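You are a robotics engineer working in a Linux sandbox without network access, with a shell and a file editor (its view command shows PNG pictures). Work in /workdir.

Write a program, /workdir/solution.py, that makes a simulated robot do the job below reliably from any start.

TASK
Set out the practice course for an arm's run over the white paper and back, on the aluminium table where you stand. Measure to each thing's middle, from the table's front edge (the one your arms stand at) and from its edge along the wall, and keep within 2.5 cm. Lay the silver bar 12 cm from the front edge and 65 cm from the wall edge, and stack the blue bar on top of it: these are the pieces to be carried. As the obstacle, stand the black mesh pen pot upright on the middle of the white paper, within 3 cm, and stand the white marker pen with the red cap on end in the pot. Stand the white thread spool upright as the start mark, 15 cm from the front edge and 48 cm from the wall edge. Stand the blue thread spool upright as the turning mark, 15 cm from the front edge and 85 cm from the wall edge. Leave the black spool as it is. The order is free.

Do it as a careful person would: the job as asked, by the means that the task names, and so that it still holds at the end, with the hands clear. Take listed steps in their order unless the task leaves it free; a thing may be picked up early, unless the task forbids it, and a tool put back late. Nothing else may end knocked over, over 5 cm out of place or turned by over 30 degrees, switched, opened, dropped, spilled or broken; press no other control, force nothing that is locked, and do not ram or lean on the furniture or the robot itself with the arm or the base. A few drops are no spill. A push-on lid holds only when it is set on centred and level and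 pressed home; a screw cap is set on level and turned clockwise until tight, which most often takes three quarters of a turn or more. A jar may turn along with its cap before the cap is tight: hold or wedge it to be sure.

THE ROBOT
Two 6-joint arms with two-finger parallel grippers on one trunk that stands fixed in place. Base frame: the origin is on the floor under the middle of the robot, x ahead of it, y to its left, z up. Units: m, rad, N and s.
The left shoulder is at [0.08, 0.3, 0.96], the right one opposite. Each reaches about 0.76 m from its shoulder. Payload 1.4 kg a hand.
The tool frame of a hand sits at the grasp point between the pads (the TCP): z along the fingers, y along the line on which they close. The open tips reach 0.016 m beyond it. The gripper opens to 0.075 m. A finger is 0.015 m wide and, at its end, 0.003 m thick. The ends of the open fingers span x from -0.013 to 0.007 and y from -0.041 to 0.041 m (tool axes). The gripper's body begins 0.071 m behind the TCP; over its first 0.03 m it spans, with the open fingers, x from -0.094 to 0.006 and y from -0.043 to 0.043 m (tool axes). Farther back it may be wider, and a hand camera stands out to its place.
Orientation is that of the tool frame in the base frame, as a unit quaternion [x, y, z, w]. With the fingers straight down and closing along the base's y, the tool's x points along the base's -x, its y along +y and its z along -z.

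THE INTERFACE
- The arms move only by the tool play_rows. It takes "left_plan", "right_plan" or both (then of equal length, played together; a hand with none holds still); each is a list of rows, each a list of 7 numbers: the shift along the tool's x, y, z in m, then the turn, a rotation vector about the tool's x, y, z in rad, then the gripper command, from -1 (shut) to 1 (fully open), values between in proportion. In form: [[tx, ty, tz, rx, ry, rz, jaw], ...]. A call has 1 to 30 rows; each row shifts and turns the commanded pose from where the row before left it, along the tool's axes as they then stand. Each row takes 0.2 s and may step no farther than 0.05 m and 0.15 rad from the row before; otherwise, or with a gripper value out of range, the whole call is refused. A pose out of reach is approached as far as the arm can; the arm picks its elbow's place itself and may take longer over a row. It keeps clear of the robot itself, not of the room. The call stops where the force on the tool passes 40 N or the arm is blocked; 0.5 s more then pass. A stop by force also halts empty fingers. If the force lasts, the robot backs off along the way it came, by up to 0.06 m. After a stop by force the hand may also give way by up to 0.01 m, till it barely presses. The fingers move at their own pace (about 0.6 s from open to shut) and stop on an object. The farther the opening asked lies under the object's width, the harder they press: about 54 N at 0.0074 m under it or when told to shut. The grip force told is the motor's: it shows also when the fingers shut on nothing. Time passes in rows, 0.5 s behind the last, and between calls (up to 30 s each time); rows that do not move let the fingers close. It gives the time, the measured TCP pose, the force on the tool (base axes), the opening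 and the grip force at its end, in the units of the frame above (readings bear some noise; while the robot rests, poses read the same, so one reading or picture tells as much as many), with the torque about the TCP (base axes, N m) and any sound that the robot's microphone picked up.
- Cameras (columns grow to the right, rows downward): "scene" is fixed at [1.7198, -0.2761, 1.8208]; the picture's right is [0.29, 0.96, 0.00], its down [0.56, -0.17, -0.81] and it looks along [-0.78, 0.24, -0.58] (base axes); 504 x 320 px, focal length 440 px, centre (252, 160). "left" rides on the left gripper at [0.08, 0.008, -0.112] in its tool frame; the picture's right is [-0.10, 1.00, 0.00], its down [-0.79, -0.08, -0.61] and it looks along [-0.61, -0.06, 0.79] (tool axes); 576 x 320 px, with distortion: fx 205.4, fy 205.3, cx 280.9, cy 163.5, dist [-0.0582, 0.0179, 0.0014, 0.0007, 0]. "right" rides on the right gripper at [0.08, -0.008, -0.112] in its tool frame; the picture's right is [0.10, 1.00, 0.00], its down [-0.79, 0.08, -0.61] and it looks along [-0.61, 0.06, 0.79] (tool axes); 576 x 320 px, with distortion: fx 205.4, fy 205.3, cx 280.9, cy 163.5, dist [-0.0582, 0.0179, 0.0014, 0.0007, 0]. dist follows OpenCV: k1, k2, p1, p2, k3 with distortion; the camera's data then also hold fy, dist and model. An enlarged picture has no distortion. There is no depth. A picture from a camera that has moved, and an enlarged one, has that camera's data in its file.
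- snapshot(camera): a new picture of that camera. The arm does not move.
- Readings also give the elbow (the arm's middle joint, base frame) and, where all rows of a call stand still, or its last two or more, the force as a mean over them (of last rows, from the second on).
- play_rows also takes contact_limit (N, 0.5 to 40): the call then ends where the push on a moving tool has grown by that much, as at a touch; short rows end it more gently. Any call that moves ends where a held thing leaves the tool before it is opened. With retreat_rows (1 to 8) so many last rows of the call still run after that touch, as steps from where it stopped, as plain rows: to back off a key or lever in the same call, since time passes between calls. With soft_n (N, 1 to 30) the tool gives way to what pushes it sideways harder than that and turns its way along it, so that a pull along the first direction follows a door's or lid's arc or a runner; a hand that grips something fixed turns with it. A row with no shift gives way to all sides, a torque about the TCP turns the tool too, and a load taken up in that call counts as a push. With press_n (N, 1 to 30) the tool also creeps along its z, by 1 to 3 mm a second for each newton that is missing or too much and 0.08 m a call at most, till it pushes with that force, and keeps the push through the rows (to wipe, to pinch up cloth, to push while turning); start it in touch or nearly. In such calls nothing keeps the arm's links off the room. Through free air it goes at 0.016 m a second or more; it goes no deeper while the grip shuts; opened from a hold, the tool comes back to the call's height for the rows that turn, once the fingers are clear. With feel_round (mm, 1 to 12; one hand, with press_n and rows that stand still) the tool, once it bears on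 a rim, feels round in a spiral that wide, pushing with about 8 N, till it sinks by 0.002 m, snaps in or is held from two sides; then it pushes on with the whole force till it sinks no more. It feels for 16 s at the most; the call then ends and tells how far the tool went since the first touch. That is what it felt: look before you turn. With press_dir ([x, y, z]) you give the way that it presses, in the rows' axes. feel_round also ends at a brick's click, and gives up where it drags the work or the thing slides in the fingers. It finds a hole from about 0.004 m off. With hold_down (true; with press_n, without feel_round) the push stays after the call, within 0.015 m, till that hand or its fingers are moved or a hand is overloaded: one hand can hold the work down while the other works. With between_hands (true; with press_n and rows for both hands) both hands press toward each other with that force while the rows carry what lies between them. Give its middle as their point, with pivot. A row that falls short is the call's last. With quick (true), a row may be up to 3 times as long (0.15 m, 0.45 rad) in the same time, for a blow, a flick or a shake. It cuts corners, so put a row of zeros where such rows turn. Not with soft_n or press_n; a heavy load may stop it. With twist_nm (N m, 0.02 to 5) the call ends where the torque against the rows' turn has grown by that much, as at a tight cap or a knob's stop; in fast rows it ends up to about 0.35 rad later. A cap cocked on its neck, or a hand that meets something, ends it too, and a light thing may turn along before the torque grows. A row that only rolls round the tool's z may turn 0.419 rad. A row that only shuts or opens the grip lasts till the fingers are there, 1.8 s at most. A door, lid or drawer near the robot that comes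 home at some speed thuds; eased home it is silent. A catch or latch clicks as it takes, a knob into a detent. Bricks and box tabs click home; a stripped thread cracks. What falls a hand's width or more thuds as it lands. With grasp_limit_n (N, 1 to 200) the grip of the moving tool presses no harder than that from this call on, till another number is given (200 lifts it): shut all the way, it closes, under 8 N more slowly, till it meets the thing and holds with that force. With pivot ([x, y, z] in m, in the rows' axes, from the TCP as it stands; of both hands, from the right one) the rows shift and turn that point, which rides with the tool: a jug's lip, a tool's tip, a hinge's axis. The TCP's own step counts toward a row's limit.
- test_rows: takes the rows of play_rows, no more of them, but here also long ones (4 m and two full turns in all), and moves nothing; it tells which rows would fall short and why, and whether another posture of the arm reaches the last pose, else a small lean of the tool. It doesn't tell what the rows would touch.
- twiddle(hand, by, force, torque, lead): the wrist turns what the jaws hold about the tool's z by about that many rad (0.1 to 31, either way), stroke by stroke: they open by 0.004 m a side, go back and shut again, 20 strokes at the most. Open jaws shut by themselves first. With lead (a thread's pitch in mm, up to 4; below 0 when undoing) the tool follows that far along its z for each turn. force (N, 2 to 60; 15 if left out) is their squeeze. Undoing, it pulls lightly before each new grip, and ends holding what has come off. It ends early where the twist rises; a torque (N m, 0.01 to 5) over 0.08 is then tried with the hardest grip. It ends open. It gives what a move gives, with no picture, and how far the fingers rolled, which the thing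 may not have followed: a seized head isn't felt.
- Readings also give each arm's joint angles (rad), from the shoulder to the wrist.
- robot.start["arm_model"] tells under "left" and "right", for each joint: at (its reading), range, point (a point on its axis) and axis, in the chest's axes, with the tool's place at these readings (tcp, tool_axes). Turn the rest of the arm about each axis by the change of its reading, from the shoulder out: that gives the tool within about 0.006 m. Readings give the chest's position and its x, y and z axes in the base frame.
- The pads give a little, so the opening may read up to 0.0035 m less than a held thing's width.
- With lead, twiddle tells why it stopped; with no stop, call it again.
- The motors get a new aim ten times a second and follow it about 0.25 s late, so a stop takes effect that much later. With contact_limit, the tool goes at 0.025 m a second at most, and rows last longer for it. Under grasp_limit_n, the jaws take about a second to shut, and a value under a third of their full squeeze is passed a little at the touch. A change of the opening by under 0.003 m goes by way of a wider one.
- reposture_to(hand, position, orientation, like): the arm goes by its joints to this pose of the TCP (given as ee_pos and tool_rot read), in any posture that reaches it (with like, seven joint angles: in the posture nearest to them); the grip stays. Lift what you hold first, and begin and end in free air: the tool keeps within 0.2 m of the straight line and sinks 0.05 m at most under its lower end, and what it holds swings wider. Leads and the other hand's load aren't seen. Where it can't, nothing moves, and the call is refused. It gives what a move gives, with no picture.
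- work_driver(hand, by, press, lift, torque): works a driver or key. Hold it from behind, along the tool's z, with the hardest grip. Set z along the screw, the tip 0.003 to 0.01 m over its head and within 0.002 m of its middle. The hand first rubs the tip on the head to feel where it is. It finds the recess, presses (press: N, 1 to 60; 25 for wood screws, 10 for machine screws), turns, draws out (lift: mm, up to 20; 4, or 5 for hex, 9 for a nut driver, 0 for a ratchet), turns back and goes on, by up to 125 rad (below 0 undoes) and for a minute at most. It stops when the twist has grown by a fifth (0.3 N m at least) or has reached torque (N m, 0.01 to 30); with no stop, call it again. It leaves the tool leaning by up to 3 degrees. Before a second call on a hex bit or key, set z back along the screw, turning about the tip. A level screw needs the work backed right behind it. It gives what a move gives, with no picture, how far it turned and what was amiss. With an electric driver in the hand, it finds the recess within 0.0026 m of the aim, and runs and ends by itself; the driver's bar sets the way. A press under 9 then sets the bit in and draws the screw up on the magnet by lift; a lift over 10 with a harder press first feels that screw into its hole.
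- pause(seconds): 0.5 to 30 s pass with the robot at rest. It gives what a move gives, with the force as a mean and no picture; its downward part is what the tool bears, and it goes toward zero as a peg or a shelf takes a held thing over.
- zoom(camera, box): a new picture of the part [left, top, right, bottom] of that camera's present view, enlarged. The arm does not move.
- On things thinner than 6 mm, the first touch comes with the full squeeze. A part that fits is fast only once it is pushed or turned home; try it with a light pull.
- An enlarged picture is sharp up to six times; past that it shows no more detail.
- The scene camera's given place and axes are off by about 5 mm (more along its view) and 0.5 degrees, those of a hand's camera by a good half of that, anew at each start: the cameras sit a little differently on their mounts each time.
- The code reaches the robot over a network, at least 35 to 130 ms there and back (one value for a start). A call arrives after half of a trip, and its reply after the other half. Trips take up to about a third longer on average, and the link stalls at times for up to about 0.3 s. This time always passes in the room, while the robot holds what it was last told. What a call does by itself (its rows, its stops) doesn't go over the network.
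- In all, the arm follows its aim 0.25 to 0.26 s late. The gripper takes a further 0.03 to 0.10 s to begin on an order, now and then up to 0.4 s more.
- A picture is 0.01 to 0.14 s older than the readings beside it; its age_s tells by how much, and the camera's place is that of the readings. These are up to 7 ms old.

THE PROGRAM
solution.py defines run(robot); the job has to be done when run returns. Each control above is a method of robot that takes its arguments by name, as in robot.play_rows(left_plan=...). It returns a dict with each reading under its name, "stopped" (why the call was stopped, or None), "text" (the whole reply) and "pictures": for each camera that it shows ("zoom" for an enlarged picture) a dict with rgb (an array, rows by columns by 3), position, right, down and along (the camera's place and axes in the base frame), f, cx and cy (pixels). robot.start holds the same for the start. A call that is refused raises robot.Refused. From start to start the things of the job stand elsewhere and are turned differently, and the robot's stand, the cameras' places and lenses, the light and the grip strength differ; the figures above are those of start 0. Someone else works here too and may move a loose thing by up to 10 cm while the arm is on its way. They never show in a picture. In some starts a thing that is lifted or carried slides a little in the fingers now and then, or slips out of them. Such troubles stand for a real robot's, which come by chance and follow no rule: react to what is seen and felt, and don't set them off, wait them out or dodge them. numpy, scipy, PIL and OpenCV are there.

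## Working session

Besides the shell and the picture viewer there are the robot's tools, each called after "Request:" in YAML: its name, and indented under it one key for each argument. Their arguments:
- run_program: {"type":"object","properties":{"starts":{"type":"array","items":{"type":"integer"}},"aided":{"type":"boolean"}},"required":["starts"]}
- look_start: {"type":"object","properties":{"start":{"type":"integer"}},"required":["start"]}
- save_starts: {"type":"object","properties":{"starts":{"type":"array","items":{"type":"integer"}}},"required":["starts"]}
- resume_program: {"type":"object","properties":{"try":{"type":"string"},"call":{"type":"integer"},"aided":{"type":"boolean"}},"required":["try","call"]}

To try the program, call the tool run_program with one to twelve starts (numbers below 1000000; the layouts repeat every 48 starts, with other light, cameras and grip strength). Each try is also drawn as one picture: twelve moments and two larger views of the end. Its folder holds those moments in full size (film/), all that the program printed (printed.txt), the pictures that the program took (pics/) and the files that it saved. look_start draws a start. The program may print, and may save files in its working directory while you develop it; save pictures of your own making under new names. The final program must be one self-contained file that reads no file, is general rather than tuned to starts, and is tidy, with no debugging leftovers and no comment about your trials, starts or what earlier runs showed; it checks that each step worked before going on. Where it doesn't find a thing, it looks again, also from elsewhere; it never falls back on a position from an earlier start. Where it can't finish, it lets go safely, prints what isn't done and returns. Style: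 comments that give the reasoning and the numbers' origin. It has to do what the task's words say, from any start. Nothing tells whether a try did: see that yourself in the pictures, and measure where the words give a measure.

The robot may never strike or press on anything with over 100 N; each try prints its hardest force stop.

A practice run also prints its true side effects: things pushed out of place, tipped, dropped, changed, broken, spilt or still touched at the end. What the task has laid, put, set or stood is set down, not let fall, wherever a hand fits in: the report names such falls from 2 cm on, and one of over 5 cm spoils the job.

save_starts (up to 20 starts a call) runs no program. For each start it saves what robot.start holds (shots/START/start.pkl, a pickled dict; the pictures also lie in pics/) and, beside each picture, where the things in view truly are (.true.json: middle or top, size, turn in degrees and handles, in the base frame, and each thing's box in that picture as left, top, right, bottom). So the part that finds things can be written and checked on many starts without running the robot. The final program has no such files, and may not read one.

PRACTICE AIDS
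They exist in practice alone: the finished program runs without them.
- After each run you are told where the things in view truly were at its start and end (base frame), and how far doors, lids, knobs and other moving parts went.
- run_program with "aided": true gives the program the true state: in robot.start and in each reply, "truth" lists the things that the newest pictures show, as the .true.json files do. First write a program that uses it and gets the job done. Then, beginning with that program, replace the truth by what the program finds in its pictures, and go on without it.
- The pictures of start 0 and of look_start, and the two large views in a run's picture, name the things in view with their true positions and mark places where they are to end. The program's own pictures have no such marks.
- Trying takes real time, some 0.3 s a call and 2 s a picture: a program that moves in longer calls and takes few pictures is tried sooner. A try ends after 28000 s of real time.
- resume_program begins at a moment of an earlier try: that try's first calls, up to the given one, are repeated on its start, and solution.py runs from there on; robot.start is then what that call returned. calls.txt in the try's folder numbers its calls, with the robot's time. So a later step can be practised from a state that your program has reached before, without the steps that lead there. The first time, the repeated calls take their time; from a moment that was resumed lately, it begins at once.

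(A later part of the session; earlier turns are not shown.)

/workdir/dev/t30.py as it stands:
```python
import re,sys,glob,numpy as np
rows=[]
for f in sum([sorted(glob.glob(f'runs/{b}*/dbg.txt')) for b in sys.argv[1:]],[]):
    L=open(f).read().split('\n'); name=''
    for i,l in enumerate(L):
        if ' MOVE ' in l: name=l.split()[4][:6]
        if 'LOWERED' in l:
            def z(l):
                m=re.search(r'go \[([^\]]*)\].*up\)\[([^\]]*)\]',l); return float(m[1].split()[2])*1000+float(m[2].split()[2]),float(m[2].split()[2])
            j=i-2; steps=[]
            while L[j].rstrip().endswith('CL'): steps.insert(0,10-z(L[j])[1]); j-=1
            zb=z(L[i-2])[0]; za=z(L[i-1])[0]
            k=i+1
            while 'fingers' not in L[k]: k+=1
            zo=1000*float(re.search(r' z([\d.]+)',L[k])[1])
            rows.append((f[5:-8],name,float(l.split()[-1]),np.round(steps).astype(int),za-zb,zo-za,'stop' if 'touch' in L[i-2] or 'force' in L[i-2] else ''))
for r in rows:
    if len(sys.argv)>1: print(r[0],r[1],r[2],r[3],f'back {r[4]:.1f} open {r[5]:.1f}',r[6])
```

Request:
run_program:
  starts: [96,98,103,104,108,109,111,112,113,115,116,117]
  aided: true

```text
start 96: the program ran to its end; ended at 509 s after 518 calls; force stops 0; side effects: none; picture: runs/023_start96/film.png
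truly, at the start (base frame, m): raw aluminium bar middle [0.712, 0.091, 0.863], turned -88.0 degrees; aluminium table top top [0.871, 0.146, 0.85], turned -90.0 degrees; finished anodised bar middle [0.688, 0.397, 0.862], turned 64.0 degrees; pen pot middle [0.743, -0.13, 0.899], turned 177.0 degrees; sheet of paper middle [0.718, 0.102, 0.85]; marker pen middle [0.501, 0.274, 0.859], turned -155.0 degrees; part-used thread spool middle [0.464, -0.03, 0.895], turned 70.0 degrees; part-used thread spool middle [0.479, -0.347, 0.895], turned 0.0 degrees; computer plug middle [0.43, -0.55, 0.838], turned -90.0 degrees; thread spool middle [0.647, 0.495, 0.895], turned -90.0 degrees; main switch middle [0.27, 0.58, 0.748], turned to 90.0 degrees (shut 0.0, open 90.0); power lead middle [0.636, -0.551, 0.836]
truly, at the end (base frame, m): raw aluminium bar middle [0.485, 0.094, 0.862], turned -89.0 degrees; aluminium table top top [0.871, 0.146, 0.85], turned -90.0 degrees; finished anodised bar middle [0.489, 0.093, 0.887], turned 91.0 degrees; pen pot middle [0.702, 0.103, 0.899], turned -159.0 degrees; sheet of paper middle [0.7, 0.108, 0.85]; marker pen middle [0.716, 0.101, 0.919], turned -14.0 degrees; part-used thread spool middle [0.512, 0.265, 0.895], turned 105.0 degrees; part-used thread spool middle [0.509, -0.102, 0.895], turned 31.0 degrees; main switch middle [0.27, 0.58, 0.748], turned to 90.0 degrees (shut 0.0, open 90.0); computer plug middle [0.43, -0.55, 0.838], turned -90.0 degrees
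truly, parts that move: main switch turns from 0 (shut) to 90 (open) degrees: 90 at the start, 90 to 90 on the way, 90 at the end; feeder ram slides from 0 (shut) to 124 (open) mm: 0 at the start, 0 to 0 on the way, 0 at the end
The course is set out.

start 98: the program ran to its end; ended at 571 s after 514 calls; force stops 0; side effects: none; picture: runs/023_start98/film.png
truly, at the start (base frame, m): raw aluminium bar middle [0.725, 0.096, 0.863], turned -88.0 degrees; aluminium table top top [0.871, 0.146, 0.85], turned -90.0 degrees; finished anodised bar middle [0.653, 0.359, 0.862], turned -56.0 degrees; pen pot middle [0.611, -0.151, 0.899], turned -7.0 degrees; sheet of paper middle [0.718, 0.102, 0.85]; marker pen middle [0.453, 0.109, 0.859], turned -127.0 degrees; part-used thread spool middle [0.497, -0.02, 0.895], turned 162.0 degrees; part-used thread spool middle [0.575, -0.255, 0.895], turned 141.0 degrees; computer plug middle [0.43, -0.55, 0.838], turned -90.0 degrees; thread spool middle [0.647, 0.495, 0.895], turned -90.0 degrees; power lead middle [0.636, -0.551, 0.836]; keyboard lead middle [0.674, -0.603, 0.82]
truly, at the end (base frame, m): raw aluminium bar middle [0.482, 0.088, 0.862], turned -89.0 degrees; aluminium table top top [0.871, 0.146, 0.85], turned -90.0 degrees; finished anodised bar middle [0.486, 0.089, 0.887], turned -91.0 degrees; pen pot middle [0.708, 0.104, 0.899], turned 15.0 degrees; sheet of paper middle [0.707, 0.109, 0.85]; marker pen middle [0.713, 0.103, 0.916], turned -16.0 degrees; part-used thread spool middle [0.508, 0.26, 0.895], turned -167.0 degrees; part-used thread spool middle [0.508, -0.109, 0.895], turned 159.0 degrees; computer plug middle [0.43, -0.55, 0.838], turned -90.0 degrees
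truly, parts that move: main switch turns from 0 (shut) to 90 (open) degrees: 90 at the start, 90 to 90 on the way, 90 at the end; feeder ram slides from 0 (shut) to 124 (open) mm: 0 at the start, 0 to 0 on the way, 0 at the end
Looking again: the left arm was stopped: stopped in row 12 (left hand): the held thing left the tool; the commanded pose is now the measured one
The course is set out.

start 103: the program ran to its end; ended at 436 s after 460 calls; force stops 0; side effects: none; picture: runs/023_start103/film.png
truly, at the start (base frame, m): raw aluminium bar middle [0.676, 0.11, 0.863], turned -87.0 degrees; aluminium table top top [0.822, 0.146, 0.85], turned -90.0 degrees; finished anodised bar middle [0.628, 0.282, 0.862], turned 67.0 degrees; pen pot middle [0.566, -0.111, 0.899], turned 92.0 degrees; sheet of paper middle [0.668, 0.102, 0.85]; marker pen middle [0.496, 0.325, 0.859], turned 147.0 degrees; part-used thread spool middle [0.417, -0.093, 0.895], turned 95.0 degrees; part-used thread spool middle [0.473, -0.322, 0.895], turned 168.0 degrees; computer plug middle [0.38, -0.55, 0.838], turned -90.0 degrees; thread spool middle [0.597, 0.495, 0.895], turned -90.0 degrees; power lead middle [0.586, -0.551, 0.836]; keyboard lead middle [0.624, -0.603, 0.82]
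truly, at the end (base frame, m): raw aluminium bar middle [0.434, 0.095, 0.862], turned -90.0 degrees; aluminium table top top [0.822, 0.146, 0.85], turned -90.0 degrees; finished anodised bar middle [0.433, 0.095, 0.887], turned 91.0 degrees; pen pot middle [0.664, 0.107, 0.899], turned 79.0 degrees; sheet of paper middle [0.658, 0.105, 0.85]; marker pen middle [0.675, 0.105, 0.918], turned -14.0 degrees; part-used thread spool middle [0.457, 0.267, 0.895], turned 138.0 degrees; part-used thread spool middle [0.459, -0.102, 0.895], turned -163.0 degrees; computer plug middle [0.38, -0.55, 0.838], turned -90.0 degrees
truly, parts that move: main switch turns from 0 (shut) to 90 (open) degrees: 90 at the start, 90 to 90 on the way, 90 at the end; feeder ram slides from 0 (shut) to 124 (open) mm: 0 at the start, 0 to 0 on the way, 0 at the end
The course is set out.

start 104: the program ran to its end; ended at 559 s after 578 calls; force stops 0; side effects: none; picture: runs/023_start104/film.png
truly, at the start (base frame, m): raw aluminium bar middle [0.666, 0.099, 0.863], turned -87.0 degrees; aluminium table top top [0.822, 0.146, 0.85], turned -90.0 degrees; finished anodised bar middle [0.607, 0.369, 0.862], turned -19.0 degrees; pen pot middle [0.597, -0.18, 0.899], turned 0.0 degrees; sheet of paper middle [0.668, 0.102, 0.85]; marker pen middle [0.435, 0.181, 0.859], turned 158.0 degrees; part-used thread spool middle [0.396, -0.024, 0.895], turned -109.0 degrees; part-used thread spool middle [0.444, -0.299, 0.895], turned 44.0 degrees; computer plug middle [0.38, -0.55, 0.838], turned -90.0 degrees; thread spool middle [0.597, 0.495, 0.895], turned -90.0 degrees; power lead middle [0.586, -0.551, 0.836]; keyboard lead middle [0.624, -0.603, 0.82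]
truly, at the end (base frame, m): raw aluminium bar middle [0.435, 0.094, 0.862], turned -90.0 degrees; aluminium table top top [0.822, 0.146, 0.85], turned -90.0 degrees; finished anodised bar middle [0.436, 0.097, 0.887], turned -90.0 degrees; pen pot middle [0.675, 0.113, 0.899], turned 45.0 degrees; sheet of paper middle [0.662, 0.106, 0.85]; marker pen middle [0.68, 0.111, 0.915], turned -20.0 degrees; part-used thread spool middle [0.459, 0.266, 0.895], turned -70.0 degrees; part-used thread spool middle [0.458, -0.104, 0.895], turned 71.0 degrees; computer plug middle [0.38, -0.55, 0.838], turned -90.0 degrees
truly, parts that move: main switch turns from 0 (shut) to 90 (open) degrees: 90 at the start, 90 to 90 on the way, 90 at the end; feeder ram slides from 0 (shut) to 124 (open) mm: 0 at the start, 0 to 0 on the way, 0 at the end
Looking again: the fingers closed to 0.000 m on the blue bar
The course is set out.

start 108: the program ran to its end; ended at 467 s after 417 calls; force stops 0; side effects: none; picture: runs/023_start108/film.png
truly, at the start (base frame, m): raw aluminium bar middle [0.665, 0.145, 0.863], turned -88.0 degrees; aluminium table top top [0.822, 0.196, 0.85], turned -90.0 degrees; finished anodised bar middle [0.607, 0.39, 0.862], turned -149.0 degrees; pen pot middle [0.594, -0.071, 0.899], turned 177.0 degrees; sheet of paper middle [0.668, 0.152, 0.85]; marker pen middle [0.357, 0.14, 0.859], turned -150.0 degrees; part-used thread spool middle [0.409, 0.024, 0.895], turned -87.0 degrees; part-used thread spool middle [0.454, -0.241, 0.895], turned 74.0 degrees; computer plug middle [0.38, -0.5, 0.838], turned -90.0 degrees; thread spool middle [0.597, 0.545, 0.895], turned -90.0 degrees; power lead middle [0.586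, -0.501, 0.836]; keyboard lead middle [0.624, -0.553, 0.82]
truly, at the end (base frame, m): raw aluminium bar middle [0.43, 0.147, 0.862], turned -90.0 degrees; aluminium table top top [0.822, 0.196, 0.85], turned -90.0 degrees; finished anodised bar middle [0.431, 0.146, 0.887], turned -90.0 degrees; pen pot middle [0.66, 0.157, 0.899], turned -170.0 degrees; sheet of paper middle [0.653, 0.152, 0.85]; marker pen middle [0.671, 0.15, 0.919], turned -27.0 degrees; part-used thread spool middle [0.46, 0.319, 0.895], turned -43.0 degrees; part-used thread spool middle [0.458, -0.05, 0.895], turned 99.0 degrees; computer plug middle [0.38, -0.5, 0.838], turned -90.0 degrees
truly, parts that move: main switch turns from 0 (shut) to 90 (open) degrees: 90 at the start, 90 to 90 on the way, 90 at the end; feeder ram slides from 0 (shut) to 124 (open) mm: 0 at the start, 0 to 0 on the way, 0 at the end
Looking again: the left arm was stopped: stopped in row 1 (left hand): the held thing left the tool; the commanded pose is now the measured one
The course is set out.

start 109: the program ran to its end; ended at 579 s after 521 calls; force stops 0; side effects: none; picture: runs/023_start109/film.png
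truly, at the start (base frame, m): raw aluminium bar middle [0.666, 0.106, 0.863], turned -87.0 degrees; aluminium table top top [0.822, 0.146, 0.85], turned -90.0 degrees; finished anodised bar middle [0.563, 0.362, 0.862], turned -95.0 degrees; pen pot middle [0.638, -0.247, 0.899], turned 6.0 degrees; sheet of paper middle [0.668, 0.102, 0.85]; marker pen middle [0.359, 0.17, 0.859], turned 74.0 degrees; part-used thread spool middle [0.436, -0.108, 0.895], turned 38.0 degrees; part-used thread spool middle [0.467, -0.198, 0.895], turned 145.0 degrees; computer plug middle [0.38, -0.55, 0.838], turned -90.0 degrees; thread spool middle [0.597, 0.495, 0.895], turned -90.0 degrees; power lead middle [0.586, -0.551, 0.836]; keyboard lead middle [0.624, -0.603, 0.82]
truly, at the end (base frame, m): raw aluminium bar middle [0.432, 0.089, 0.862], turned -90.0 degrees; aluminium table top top [0.822, 0.146, 0.85], turned -90.0 degrees; finished anodised bar middle [0.432, 0.087, 0.887], turned -90.0 degrees; pen pot middle [0.647, 0.111, 0.899], turned 4.0 degrees; sheet of paper middle [0.643, 0.112, 0.85]; marker pen middle [0.66, 0.106, 0.919], turned -16.0 degrees; part-used thread spool middle [0.46, 0.26, 0.895], turned 90.0 degrees; part-used thread spool middle [0.459, -0.11, 0.895], turned 156.0 degrees; computer plug middle [0.38, -0.55, 0.838], turned -90.0 degrees
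truly, parts that move: main switch turns from 0 (shut) to 90 (open) degrees: 90 at the start, 90 to 90 on the way, 90 at the end; feeder ram slides from 0 (shut) to 124 (open) mm: 0 at the start, 0 to 0 on the way, 0 at the end
Looking again: no longer where it was: white spool
The course is set out.

start 111: the program ran to its end; ended at 699 s after 635 calls; force stops 0; side effects: paper was pushed out of place; picture: runs/023_start111/film.png
truly, at the start (base frame, m): raw aluminium bar middle [0.713, 0.159, 0.863], turned -88.0 degrees; aluminium table top top [0.871, 0.196, 0.85], turned -90.0 degrees; finished anodised bar middle [0.592, 0.354, 0.862], turned 115.0 degrees; pen pot middle [0.7, -0.19, 0.899], turned 98.0 degrees; sheet of paper middle [0.718, 0.152, 0.85]; marker pen middle [0.438, 0.321, 0.859], turned 50.0 degrees; part-used thread spool middle [0.499, 0.0, 0.895], turned 166.0 degrees; part-used thread spool middle [0.523, -0.266, 0.895], turned 90.0 degrees; computer plug middle [0.43, -0.5, 0.838], turned -90.0 degrees; power lead middle [0.636, -0.501, 0.836]; thread spool middle [0.647, 0.545, 0.895], turned -90.0 degrees; keyboard lead middle [0.674, -0.553, 0.82]
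truly, at the end (base frame, m): raw aluminium bar middle [0.485, 0.139, 0.862], turned -90.0 degrees; aluminium table top top [0.871, 0.196, 0.85], turned -90.0 degrees; finished anodised bar middle [0.492, 0.137, 0.887], turned 90.0 degrees; pen pot middle [0.657, 0.175, 0.899], turned -144.0 degrees; sheet of paper middle [0.651, 0.18, 0.85]; marker pen middle [0.67, 0.173, 0.919], turned -11.0 degrees; part-used thread spool middle [0.516, 0.311, 0.895], turned -159.0 degrees; part-used thread spool middle [0.515, -0.056, 0.895], turned 159.0 degrees; computer plug middle [0.43, -0.5, 0.838], turned -90.0 degrees
truly, parts that move: main switch turns from 0 (shut) to 90 (open) degrees: 90 at the start, 90 to 90 on the way, 90 at the end; feeder ram slides from 0 (shut) to 124 (open) mm: 0 at the start, 0 to 0 on the way, 0 at the end
Looking again: no longer where it was: blue spool
The course is set out.

start 112: the program ran to its end; ended at 541 s after 476 calls; force stops 0; side effects: none; picture: runs/023_start112/film.png
truly, at the start (base frame, m): raw aluminium bar middle [0.677, 0.098, 0.863], turned -87.0 degrees; aluminium table top top [0.822, 0.146, 0.85], turned -90.0 degrees; finished anodised bar middle [0.554, 0.348, 0.862], turned -81.0 degrees; pen pot middle [0.722, -0.127, 0.899], turned 179.0 degrees; sheet of paper middle [0.668, 0.102, 0.85]; marker pen middle [0.47, 0.139, 0.859], turned -160.0 degrees; part-used thread spool middle [0.431, -0.091, 0.895], turned 133.0 degrees; part-used thread spool middle [0.46, -0.337, 0.895], turned -115.0 degrees; computer plug middle [0.38, -0.55, 0.838], turned -90.0 degrees; thread spool middle [0.597, 0.495, 0.895], turned -90.0 degrees; power lead middle [0.586, -0.551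, 0.836]; keyboard lead middle [0.624, -0.603, 0.82]
truly, at the end (base frame, m): raw aluminium bar middle [0.435, 0.099, 0.862], turned -89.0 degrees; aluminium table top top [0.822, 0.146, 0.85], turned -90.0 degrees; finished anodised bar middle [0.44, 0.101, 0.887], turned -88.0 degrees; pen pot middle [0.672, 0.103, 0.899], turned -177.0 degrees; sheet of paper middle [0.666, 0.1, 0.85]; marker pen middle [0.685, 0.102, 0.919], turned -17.0 degrees; part-used thread spool middle [0.459, 0.27, 0.895], turned 175.0 degrees; part-used thread spool middle [0.46, -0.101, 0.895], turned -83.0 degrees; computer plug middle [0.38, -0.55, 0.838], turned -90.0 degrees; thread spool middle [0.597, 0.495, 0.895], turned -90.0 degrees
truly, parts that move: main switch turns from 0 (shut) to 90 (open) degrees: 90 at the start, 90 to 90 on the way, 90 at the end; escape key slides from 0 (shut) to 3 (open) mm: -0 at the start, -0 to -0 on the way, -0 at the end; feeder ram slides from 0 (shut) to 124 (open) mm: 0 at the start, 0 to 0 on the way, 0 at the end
Looking again: the fingers closed to 0.000 m on the marker
The course is set out.

start 113: the program ran to its end; ended at 822 s after 703 calls; force stops 0; side effects: none; picture: runs/023_start113/film.png
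truly, at the start (base frame, m): raw aluminium bar middle [0.716, 0.09, 0.863], turned -88.0 degrees; aluminium table top top [0.871, 0.146, 0.85], turned -90.0 degrees; finished anodised bar middle [0.659, 0.295, 0.862], turned -30.0 degrees; pen pot middle [0.636, -0.196, 0.899], turned -90.0 degrees; sheet of paper middle [0.718, 0.102, 0.85]; marker pen middle [0.49, 0.115, 0.859], turned 42.0 degrees; part-used thread spool middle [0.465, -0.086, 0.895], turned -42.0 degrees; part-used thread spool middle [0.51, -0.259, 0.895], turned 106.0 degrees; computer plug middle [0.43, -0.55, 0.838], turned -90.0 degrees; thread spool middle [0.647, 0.495, 0.895], turned -90.0 degrees; main switch middle [0.27, 0.58, 0.748], turned to 90.0 degrees (shut 0.0, open 90.0); power lead middle [0.636, -0.551, 0.836]; keyboard lead middle [0.674, -0.603, 0.82]
truly, at the end (base frame, m): raw aluminium bar middle [0.489, 0.087, 0.862], turned -90.0 degrees; aluminium table top top [0.871, 0.146, 0.85], turned -90.0 degrees; finished anodised bar middle [0.493, 0.084, 0.887], turned -89.0 degrees; pen pot middle [0.681, 0.098, 0.899], turned -16.0 degrees; sheet of paper middle [0.675, 0.101, 0.85]; marker pen middle [0.692, 0.113, 0.922], turned 58.0 degrees; part-used thread spool middle [0.512, 0.26, 0.895], turned 7.0 degrees; part-used thread spool middle [0.509, -0.107, 0.895], turned 125.0 degrees; main switch middle [0.27, 0.58, 0.748], turned to 90.0 degrees (shut 0.0, open 90.0); computer plug middle [0.43, -0.55, 0.838], turned -90.0 degrees
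truly, parts that move: main switch turns from 0 (shut) to 90 (open) degrees: 90 at the start, 90 to 90 on the way, 90 at the end; feeder ram slides from 0 (shut) to 124 (open) mm: 0 at the start, 0 to 0 on the way, 0 at the end
Looking again: no longer where it was: white spool
Looking again: no longer where it was: black spool
Looking again: no longer where it was: black spool
The course is set out.

start 115: the program ran to its end; ended at 505 s after 409 calls; force stops 0; side effects: paper was pushed out of place; picture: runs/023_start115/film.png
truly, at the start (base frame, m): raw aluminium bar middle [0.67, 0.144, 0.863], turned -87.0 degrees; aluminium table top top [0.822, 0.196, 0.85], turned -90.0 degrees; finished anodised bar middle [0.601, 0.367, 0.862], turned -55.0 degrees; pen pot middle [0.648, -0.059, 0.899], turned 9.0 degrees; sheet of paper middle [0.668, 0.152, 0.85]; marker pen middle [0.44, 0.238, 0.859], turned -159.0 degrees; part-used thread spool middle [0.438, -0.062, 0.895], turned 139.0 degrees; part-used thread spool middle [0.504, -0.24, 0.895], turned -169.0 degrees; computer plug middle [0.38, -0.5, 0.838], turned -90.0 degrees; thread spool middle [0.597, 0.545, 0.895], turned -90.0 degrees; power lead middle [0.586, -0.501, 0.836]; main switch middle [0.22, 0.63, 0.748], turned to 90.0 degrees (shut 0.0, open 90.0); keyboard lead middle [0.624, -0.553, 0.82]
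truly, at the end (base frame, m): raw aluminium bar middle [0.433, 0.142, 0.862], turned -90.0 degrees; aluminium table top top [0.822, 0.196, 0.85], turned -90.0 degrees; finished anodised bar middle [0.435, 0.144, 0.887], turned -90.0 degrees; pen pot middle [0.617, 0.106, 0.899], turned 55.0 degrees; sheet of paper middle [0.617, 0.111, 0.85]; marker pen middle [0.622, 0.093, 0.919], turned -49.0 degrees; part-used thread spool middle [0.461, 0.312, 0.895], turned -175.0 degrees; part-used thread spool middle [0.457, -0.056, 0.895], turned -145.0 degrees; computer plug middle [0.38, -0.5, 0.838], turned -90.0 degrees; main switch middle [0.22, 0.63, 0.748], turned to 90.0 degrees (shut 0.0, open 90.0)
truly, parts that move: main switch turns from 0 (shut) to 90 (open) degrees: 90 at the start, 90 to 90 on the way, 90 at the end; feeder ram slides from 0 (shut) to 124 (open) mm: 0 at the start, 0 to 0 on the way, 0 at the end
The course is set out.

start 116: the program ran to its end; ended at 552 s after 484 calls; force stops 0; side effects: none; picture: runs/023_start116/film.png
truly, at the start (base frame, m): raw aluminium bar middle [0.709, 0.06, 0.863], turned -87.0 degrees; aluminium table top top [0.871, 0.096, 0.85], turned -90.0 degrees; finished anodised bar middle [0.665, 0.357, 0.862], turned 87.0 degrees; pen pot middle [0.626, -0.286, 0.899], turned 179.0 degrees; sheet of paper middle [0.718, 0.052, 0.85]; marker pen middle [0.503, 0.288, 0.859], turned 141.0 degrees; part-used thread spool middle [0.443, -0.078, 0.895], turned 54.0 degrees; part-used thread spool middle [0.515, -0.22, 0.895], turned -152.0 degrees; thread spool middle [0.647, 0.445, 0.895], turned -90.0 degrees; main switch middle [0.27, 0.53, 0.748], turned to 90.0 degrees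 (shut 0.0, open 90.0); computer plug middle [0.43, -0.6, 0.838], turned -90.0 degrees; power lead middle [0.636, -0.601, 0.836]
truly, at the end (base frame, m): raw aluminium bar middle [0.483, 0.042, 0.862], turned -89.0 degrees; aluminium table top top [0.871, 0.096, 0.85], turned -90.0 degrees; finished anodised bar middle [0.486, 0.043, 0.887], turned 90.0 degrees; pen pot middle [0.719, 0.057, 0.899], turned -171.0 degrees; sheet of paper middle [0.711, 0.053, 0.85]; marker pen middle [0.731, 0.051, 0.919], turned -23.0 degrees; part-used thread spool middle [0.513, 0.214, 0.895], turned 86.0 degrees; part-used thread spool middle [0.508, -0.155, 0.895], turned -145.0 degrees; main switch middle [0.27, 0.53, 0.748], turned to 90.0 degrees (shut 0.0, open 90.0); computer plug middle [0.43, -0.6, 0.838], turned -90.0 degrees
truly, parts that move: main switch turns from 0 (shut) to 90 (open) degrees: 90 at the start, 90 to 90 on the way, 90 at the end; feeder ram slides from 0 (shut) to 124 (open) mm: 0 at the start, 0 to 0 on the way, 0 at the end
Looking again: no longer where it was: white spool
The course is set out.

start 117: the program ran to its end; ended at 621 s after 532 calls; force stops 0; side effects: none; picture: runs/023_start117/film.png
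truly, at the start (base frame, m): raw aluminium bar middle [0.676, 0.06, 0.863], turned -87.0 degrees; aluminium table top top [0.822, 0.096, 0.85], turned -90.0 degrees; finished anodised bar middle [0.618, 0.3, 0.862], turned -158.0 degrees; pen pot middle [0.693, -0.241, 0.899], turned 81.0 degrees; sheet of paper middle [0.668, 0.052, 0.85]; marker pen middle [0.432, 0.245, 0.859], turned 164.0 degrees; part-used thread spool middle [0.396, -0.072, 0.895], turned -42.0 degrees; part-used thread spool middle [0.463, -0.376, 0.895], turned 75.0 degrees; thread spool middle [0.597, 0.445, 0.895], turned -90.0 degrees; computer plug middle [0.38, -0.6, 0.838], turned -90.0 degrees; power lead middle [0.586, -0.601, 0.836]
truly, at the end (base frame, m): raw aluminium bar middle [0.43, 0.045, 0.862], turned 90.0 degrees; aluminium table top top [0.822, 0.096, 0.85], turned -90.0 degrees; finished anodised bar middle [0.433, 0.047, 0.887], turned -90.0 degrees; pen pot middle [0.66, 0.057, 0.899], turned 113.0 degrees; sheet of paper middle [0.666, 0.042, 0.85]; marker pen middle [0.67, 0.051, 0.918], turned -24.0 degrees; part-used thread spool middle [0.462, 0.218, 0.895], turned -5.0 degrees; part-used thread spool middle [0.458, -0.153, 0.895], turned 106.0 degrees; computer plug middle [0.38, -0.6, 0.838], turned -90.0 degrees; thread spool middle [0.597, 0.445, 0.895], turned -90.0 degrees
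truly, parts that move: main switch turns from 0 (shut) to 90 (open) degrees: 90 at the start, 90 to 90 on the way, 90 at the end; feeder ram slides from 0 (shut) to 124 (open) mm: 0 at the start, 0 to 0 on the way, 0 at the end
Looking again: the left arm was stopped: stopped in row 1 (left hand): the held thing left the tool; the commanded pose is now the measured one
The course is set out.
```

```bash
cd /workdir; cp solution.py sol_023.py; python3 dev/t30.py 023 | awk '{b=$(NF-2); o=$NF; if($NF=="stop"){b=$(NF-3);o=$(NF-1)}; if($3>7||b>3||o>4||o<-6) print}'
```

```text
023_start103 marker -4.1 [ 9 10 10  9 11 10  9 10 10 11 10  9 11  8  7  1] back 0.8 open -8.0 
023_start104 blue 6.8 [ 8 11  0  0  1] back 0.3 open -6.5 
023_start104 marker -4.6 [ 4  0  3 11 10  9 10  9 12 10 10 11  9 10 11  8  6  0] back -0.2 open -8.7 
023_start109 marker 0.6 [ 3  9 13 10  9 10 10 11 10 11  8  9 12 11  4  1] back 0.8 open -8.2 
023_start111 pot(0. 10.2 [8 8 0 0 0] back 0.0 open 2.5 stop
023_start112 marker -3.2 [10 10 10  9 11 10  9 10 10 10 11 10  9 10  2  0] back 0.9 open -10.0 
023_start115 pot(0. 13.6 [0 5 4 0 1 1] back 1.3 open -0.1 
023_start115 pot(0. 5.4 [ 1  8 11  2  0] back 1.5 open 6.9 
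023_start117 marker -5.1 [ 2 11 10 13  8 10  9 11 10 12  8 11 11  9 11  3  0] back 0.3 open -11.3 
023_start96 marker -0.2 [ 8 10 11  9 11  9 12  9 10 10 10 11  8 11  2  0] back 0.5 open -12.8 
023_start98 blue 4.6 [ 8 11  2  2  2  0] back 0.9 open -14.8 
023_start98 marker -4.5 [ 2  8 13  8 10 11 11 10  8 11 10 11 12  9  9  4  1] back 0.0 open -9.0 
```

```bash
cd /workdir; ls; wc -l src/*.py; cat src/p5_act.py
```

```text
__pycache__
build.sh
dev
mont.py
pics
runs
shots
sol_014.py
sol_023.py
solution.py
src
src_010
src_012
src_013
src_014
start0
tab.py
view
  327 src/p1_model.py
  395 src/p2_vision.py
  148 src/p3_calib.py
  489 src/p4_plan.py
  391 src/p5_act.py
 1750 total


# ---------------------------------------------------------------------------- acting

def lookout(x, y, yaw, tilt):
    """A pose for the left hand, high over the table; the right hand's is its mirror image."""
    return np.array([x, y, HIGH, yaw * DEG, tilt * DEG])


MIRROR = np.array([1, -1, 1, -1, 1])
HOME = lookout(0.168, 0.468, 57, 15)    # beside the robot, out of the scene camera's way
CORNER_LOOKOUTS = [lookout(0.30, 0.50, 45, 15), lookout(0.32, 0.44, 55, 20)]
# Near and far and from both sides, so that the error of every joint shows.
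LOOKOUTS = [lookout(0.37, 0.26, -12, 15), lookout(0.43, 0.31, -58, 25), lookout(0.52, 0.17, -18, 40),
            lookout(0.39, 0.12, 28, 25), lookout(0.39, 0.06, -33, 24)]
# For a thing that those do not show: along the front edge, towards the side, and far out.
MORE_LOOKOUTS = [lookout(0.28, 0.14, -20, 0), lookout(0.28, 0.36, 15, 0), lookout(0.46, 0.40, 25, 20),
                 lookout(0.56, 0.24, -45, 35)]

TRAVEL, CARRY, CREEP = 0.028, 0.016, 0.005      # mean step of a row
TRIES = 8       # moves for one thing's sake; with things in its way it needs up to four
TOUCH = 14      # N; the joints' friction alone changes the reading by up to about 10


class Hitch(Exception):
    """A step did not go as planned.  moved names the things whose places are in doubt."""

    def __init__(self, reason, moved=()):
        super().__init__(reason)
        self.moved = set(moved)


class Worker:
    """The robot at the table, with what it knows of both."""

    def __init__(self, robot):
        self.robot = robot
        self.readings = dict(robot.start)
        self.arms = [Arm(side, robot.start["arm_model"][side]) for side in ("left", "right")]
        self.openings = {arm: OPENING for arm in self.arms}     # as commanded; 0 while gripping
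        self.tiles = tiles(View(robot.start["pictures"]["scene"]))
        self.scene_camera = None
        self.table = None
        self.things = {}
        self.planner = None
        self.false_alarms = set()   # things that seemed to have moved, but had not

    def call(self, tool, **arguments):
        reply = getattr(self.robot, tool)(**arguments)
        self.readings.update(reply)
        return reply

    # ------------------------------------------------------------------------ moving

    def pose(self, arm):
        """Where the tool truly is, as (x, y, z, yaw, tilt)."""
        tcp, axes = arm.true(*arm.read(self.readings))
        yaw = np.arctan2(-axes[0, 1], axes[1, 1])
        return np.r_[tcp, yaw, np.arctan2(axes[:, 2] @ heading(yaw), -axes[2, 2])]

    def width(self, arm):
        return self.readings[arm.side + "_grip_width"]

    def play(self, arm, steps, openings, **options):
        """Play rows of tool steps and openings.  Gives why they were stopped, if they were."""
        rows = np.c_[steps, 2 * np.broadcast_to(openings, len(steps)) / OPENING - 1]
        return self.call("play_rows", **{arm.side + "_plan": rows.tolist()}, **options)["stopped"]

    def set_fingers(self, arm, *openings):
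        """Take the fingers through the openings, with the hand at rest."""
        self.openings[arm] = openings[-1]
        self.play(arm, np.zeros((len(openings) + 1, 6)), [*openings, openings[-1]])

    def go(self, arm, goal, pace, **options):
        """Go straight to a pose, easing in and out.  Gives why the move was stopped, if it was.

        The rows span the way from the measured pose, so the arm's sag is made up for.
        """
        start = self.pose(arm)
        count = int(max(np.linalg.norm((goal - start)[:3]),
                        np.linalg.norm((goal - start)[3:]) / 3.2) / pace) + 2
        if count > 30:
            return self.go(arm, (start + goal) / 2, pace, **options) or self.go(arm, goal, pace, **options)
        shares = np.linspace(0, 1, count + 1)[1:, None]
        poses = start + shares ** 2 * (3 - 2 * shares) * (goal - start)
        frames = [arm.read(self.readings), *zip(*arm.command(poses[:, :3], tool_axes(poses)))]
        steps = [np.r_[(after - before) @ axes, Rotation.from_matrix(axes.T @ turned).as_rotvec()]
                 for (before, axes), (after, turned) in zip(frames, frames[1:])]
        return self.play(arm, steps, self.openings[arm], **options)

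    def reach(self, arm, goal, pace, within=0.008, **options):
        """Go to a pose and make sure of it: friction lets the arm come to rest short of its aim."""
        for _ in range(4):
            stopped = self.go(arm, goal, pace, **options)
            if stopped:
                raise Hitch(f"the {arm.side} arm was stopped: {stopped}")
            off = np.linalg.norm((self.pose(arm) - goal) * [1, 1, 1, 0.07, 0.04])
            if off < within:
                return
            pace = CREEP    # a quick short step would set the soft arm swinging
        if off > within + 0.008:
            raise Hitch(f"the {arm.side} arm stays {off:.3f} m off its aim")

    def travel(self, arm, goal):
        """Take the empty hand to a pose, clear of everything on the map."""
        way = [goal]
        if self.planner:
            way = route(arm, self.table, self.planner.others(), self.pose(arm), goal,
                        hand_spheres(self.openings[arm]), loaded=False)
        if way is None:
            raise Hitch(f"no clear way for the {arm.side} hand")
        for pose in way:
            self.reach(arm, pose, TRAVEL)

    def withdraw(self, arm):
        """Take the hand home.  If something bars the way, draw back a little and plan anew."""
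        for tries_left in (2, 1, 0):
            try:
                self.travel(arm, HOME * MIRROR ** (arm.sign < 0))
                break
            except Hitch:
                if not tries_left:
                    raise
                self.go(arm, backed(self.pose(arm), BACK / 2), CARRY)
        if self.openings[arm] < OPENING:
            self.set_fingers(arm, OPENING)

    # ------------------------------------------------------------------------ looking

    def scene_view(self):
        view = stitch([self.call("zoom", camera="scene", box=box)["pictures"]["zoom"]
                       for box in self.tiles])
        if self.scene_camera:
            view.place, view.axes = self.scene_camera
        for arm in self.arms:
            for piece in arm_pieces(arm, self.readings):
                view.cover(view.blind, piece, 2)
        return view

    def hand_view(self, arm):
        picture = self.call("snapshot", camera=arm.side)["pictures"][arm.side]
        return HandView(picture, arm, self.readings)

    def tour(self, arm, lookouts):
        """Hand pictures from high over the table."""
        views = []
        for pose in lookouts:
            self.reach(arm, pose * MIRROR ** (arm.sign < 0), TRAVEL, within=0.015)
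            views.append(self.hand_view(arm))
        self.withdraw(arm)
        return views

    def on_table(self, places):
        """Which places could hold a loose thing within reach."""
        if self.table is None:
            return (places[:, 0] > 0.28) & (places[:, 0] < 0.84) & (abs(places[:, 1] - 0.07) < 0.6)
        front, wall, _ = self.table.measure(places).T
        return ((front > 0.005) & (front < 0.56) & (wall > 0.01) & (wall < TABLE_WIDTH - 0.01)
                & (room(self.table, [], places[:, None]) > 0.02))

    def take_stock(self, views, expected, anywhere=False):
        """What the views show: first the things that are where expected, then, if so asked, the rest."""
        found = {}
        for area in (None, self.on_table)[:1 + anywhere]:
            for name in SHAPES:
                known = found if area else {**expected, **found}
                others = [thing for thing in known.values() if thing.name != name]
                thing = name not in found and locate(views, name, others, expected.get(name), area)
                if thing:
                    found[name] = thing
                # The blue bar all but hides the silver one, but could not lie that high without it.
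                if thing and on_top(thing):
                    silver = expected.get("silver bar")
                    found["silver bar"] = (silver if silver and bears(silver, thing)
                                           else resting("silver bar", thing.centre, thing.yaw, LYING))
            potted = any(map(in_pot, expected.values()))
            for view in views if "pot" in found and (potted or area) else ():
                if "marker" not in found and (marker := marker_in_pot(view, found["pot"])):
                    found["marker"] = marker
        return found

    def survey(self, in_doubt=False):
        """Renew the map.  The scene camera alone can confirm it, but has too many blind spots to
        tell where a thing has gone: for that the hand cameras look as well."""
        expected, hands = dict(self.things), []
        found = {} if in_doubt else self.take_stock([self.scene_view()], expected)
        for lookouts in (LOOKOUTS, MORE_LOOKOUTS):
            if not found.keys() >= {"paper", *ORDER}:
                hands += [view for arm in self.arms for view in self.tour(arm, lookouts)]
                found = self.take_stock([self.scene_view(), *hands], expected, anywhere=True)
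        self.things.clear()
        # Paper and black spool are not handled, so if they are not seen, they are only hidden.
        self.things.update({name: expected[name] for name in ("paper", "black spool") if name in expected})
        self.things.update(found)

    def get_bearings(self):
        """Calibrate the arms and cameras, map the things and find the table's edges."""
        left, right = self.arms
        # Both hands start close over the table: up by 0.145 m, and back by 0.04 m to stay in reach.
        rise = [[0.01, 0, -0.036, 0, 0, 0, 1]] * 4
        self.call("play_rows", left_plan=rise, right_plan=rise)
        self.withdraw(right)
        hands = self.tour(left, CORNER_LOOKOUTS[:1] + LOOKOUTS) + self.tour(right, LOOKOUTS)
        scene = self.scene_view()
        self.things, sightings = calibrate(scene, hands, self.arms, self.take_stock([scene], {}, True))
        for arm in self.arms:
            if sum(view is not scene and view.arm is arm for view, _, _ in sightings) < 8:
                raise Hitch(f"the {arm.side} hand's camera sees too little to calibrate the arm")
        self.scene_camera = scene.place, scene.axes
        self.table = (find_table(hands[0], scene, self.things)
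                      or find_table(self.tour(left, CORNER_LOOKOUTS[1:])[0], scene, self.things))
        if self.table is None:
            raise Hitch("the table's corner is not to be seen")
        self.things = self.take_stock([scene, *hands], self.things, anywhere=True)
        if len(self.things) < len(SHAPES):
            self.survey(in_doubt=True)
        if "paper" not in self.things:
            raise Hitch("the white paper is not to be seen")

    def strays(self, held=None):
        """Names of the things that the scene camera no longer shows where the map has them.

        The paper is in nobody's way, and it slides a little whenever something is lifted off it.
        """
        view, names = self.scene_view(), set()
        things = {**self.things, held.name: held} if held else self.things
        for name, thing in things.items():
            under = name == "silver bar" and any(map(on_top, self.things.values()))
            if thing is held or under or name == "paper" or thing.lean not in thing.shape.rests:
                continue
            others = [other for other in things.values() if other is not thing]
            fit = refine([view], thing, others)
            if fit.visible > 0.6 and (fit.support < 0.5 or fit.thing.away(thing) > 0.012):
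                names.add(name)
        return names

    def expect_none(self, strays):
        if strays - self.false_alarms:
            raise Hitch("no longer where it was: " + ", ".join(sorted(strays)), strays)

    # ------------------------------------------------------------------------ handling

    def aim(self, move):
        """From just before the thing, see that all is as mapped.  Gives the corrected grasp."""
        thing = move.thing
        strays = self.strays()
        seen = locate([self.hand_view(move.arm)], thing.name, self.planner.others(thing.name), thing,
                      lambda places: apart(places, thing.centre) < 0.02)
        twist = wrap(seen.yaw - thing.yaw, thing.shape.period) * thing.lying if seen else 0.0
        if not seen or seen.lean != thing.lean or seen.away(thing) > 0.016 or abs(twist) > 10 * DEG:
            strays.add(thing.name)
            seen, twist = thing, 0.0
        self.expect_none(strays)
        # The camera looks along the table, so it judges sideways better than the map, but not ahead.
        sideways = heading(move.grasp[3] + np.pi / 2)
        shift = seen.centre - thing.centre + (turn(2, twist) - np.eye(3)) @ (move.grasp[:3] - thing.centre)
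        return move.grasp + np.r_[(shift @ sideways) * sideways, twist, 0]

    def holds(self, move):
        """Whether the fingers stand as far apart as the thing is thick."""
        thick = 0.004 if move.thing.name == "pot" else 2 * move.thing.shape.radius
        return max(thick - 0.008, 0.0006) < self.width(move.arm) < thick + 0.012

    def sees_cap(self, move):
        """Whether the held marker's cap is within about 25 mm of where the grip should have it."""
        view, pose, marker = self.hand_view(move.arm), self.pose(move.arm), move.thing
        ridge = marker.centre + np.outer(np.linspace(0.028, 0.062, 12), marker.axes[:, 2]) + 0.008 * UP
        ridge = pose[:3] + (ridge - move.grasp[:3]) @ tool_axes(move.grasp) @ tool_axes(pose).T
        return np.mean(sample(view.cue("red"), view.pixels(ridge)) > 0.6 * FULL_CONTRAST["red"]) >= 0.5

    def take_hold(self, move, grasp):
        arm = move.arm
        self.reach(arm, backed(grasp, 0.4 * BACK), CARRY, within=0.004)
        self.reach(arm, grasp, CREEP, within=0.0025)
        self.set_fingers(arm, 0.0)
        if not self.holds(move):
            raise Hitch(f"the fingers closed to {self.width(arm):.3f} m on the {move.thing.name}")
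        # The marker is as thick all along.  Held too low, it would have far to fall in the pot.
        if in_pot(move.target) and not self.sees_cap(move):
            self.expect_none({"marker"})

    def carry(self, move, pose, within):
        self.reach(move.arm, pose, CARRY, within)
        if not self.holds(move):
            raise Hitch(f"the {move.thing.name} slipped out")

    def lower(self, arm, place):
        """Lower the load till it stands.  Gives how far above its place it did so.

        The force reading is too coarse for so light a touch, but the arm is soft: the load stands
        when the arm no longer follows a step down.  Friction halts it too, at the outset for up
        to four steps and later now and then for one, so an early halt has to be confirmed.
        The way not followed is then taken back, or the hand would sink by as much when it opens.
        """
        start = height = self.pose(arm)[2]
        step, owed, halts = 0.01, 0.0, 0
        for _ in range(28):
            before = height
            goal = np.r_[place[:2], before - step, place[3:]]
            stopped = self.go(arm, goal, CREEP, contact_limit=TOUCH)
            height = self.pose(arm)[2]
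            halts = halts + 1 if before - height < 0.15 * step else 0
            owed = 0.0 if stopped else owed * (halts > 0) + height - goal[2]    # a stop resets the aim
            enough = 5 if start - height < 0.004 else 3 if height > place[2] + 0.007 else 1
            if halts >= enough or height < place[2] - 0.012:
                break
        self.go(arm, raised(self.pose(arm), max(owed - step / 2, 0)), CREEP)
        return height - place[2]

    def deliver(self, move, grasp):
        """Carry the held thing to its place and stand it there, or else back where it was."""
        arm, name, passed = move.arm, move.thing.name, []
        try:
            for pose in [lifted(grasp), *move.way]:
                self.carry(move, pose, 0.007)
                passed.append(pose)
            self.carry(move, move.above, 0.003)
            over_place = replace(move.target, centre=move.target.centre + (move.above - move.place)[:3])
            self.expect_none(self.strays(over_place))
            # A thing that has slid in the fingers stands early, but not by as much as 45 mm.
            if not -0.012 < self.lower(arm, move.place) < 0.045:
                raise Hitch(f"the {name} did not come to stand where it should")
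            if in_pot(move.target):     # beside the pot it would feel the same
                self.expect_none(self.strays(move.target))
            self.things[name] = move.outcome
        except Hitch:
            if self.holds(move):
                self.put_back(move, passed[::-1], grasp)
            raise

    def put_back(self, move, way, grasp):
        with suppress(Hitch):
            for pose in way:
                self.carry(move, pose, 0.007)
        if self.holds(move):
            self.lower(move.arm, np.r_[self.pose(move.arm)[:2], grasp[2], self.pose(move.arm)[3:]])

    def let_go(self, arm, opening):
        """Open, rise and only then draw back: friction delays the rising, and a finger might hook.

        A thing that stands a little aslant drops flat when it is let go, and on the paper it may
        bounce.  So the fingers first give way in their smallest steps and keep it caged.
        """
        steps = self.width(arm) + 0.0035 * np.array([1, 1, 1, 1, 2, 2, 3, 3, 4, 4])
        if self.openings[arm] == 0:
            self.set_fingers(arm, *steps.clip(None, opening))
        self.set_fingers(arm, opening)
        pose = self.pose(arm)
        with suppress(Hitch):
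            self.reach(arm, raised(pose, LIFT), 2 * CREEP, within=0.005)
            self.reach(arm, backed(pose), CARRY)

    def carry_out(self, move):
        arm, opening = move.arm, opening_for(move.thing)
        self.openings[arm] = opening
        self.travel(arm, backed(move.grasp))
        grasp = self.aim(move)
        try:
            self.take_hold(move, grasp)
            self.deliver(move, grasp)
        finally:
            self.let_go(arm, opening)

    def work(self):
        self.get_bearings()
        self.planner = Planner(self.arms, self.table, self.things)
        tries = Counter()
        while move := self.planner.next_move([name for name in ORDER if tries[name] < TRIES]):
            tries[self.planner.made_way_for or move.thing.name] += 1
            before, doubted = dict(self.things), set()
            try:
                self.carry_out(move)
                self.false_alarms.clear()
            except Hitch as hitch:
                print("Looking again:", hitch)
                doubted = hitch.moved
                self.planner.failed.append(move)
            self.withdraw(move.arm)
            self.survey(in_doubt=bool(doubted))
            self.false_alarms |= {name for name in doubted & set(self.things)
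                                  if self.things[name].away(before[name]) < 0.008}


def run(robot):
    worker = Worker(robot)
    try:
        worker.work()
    except (Hitch, robot.Refused) as error:
        print("Stopped:", error)
    undone = [name for name in ORDER if not (worker.planner and worker.planner.done(name))]
    print("Not in place: " + ", ".join(undone) if undone else "The course is set out.")
```

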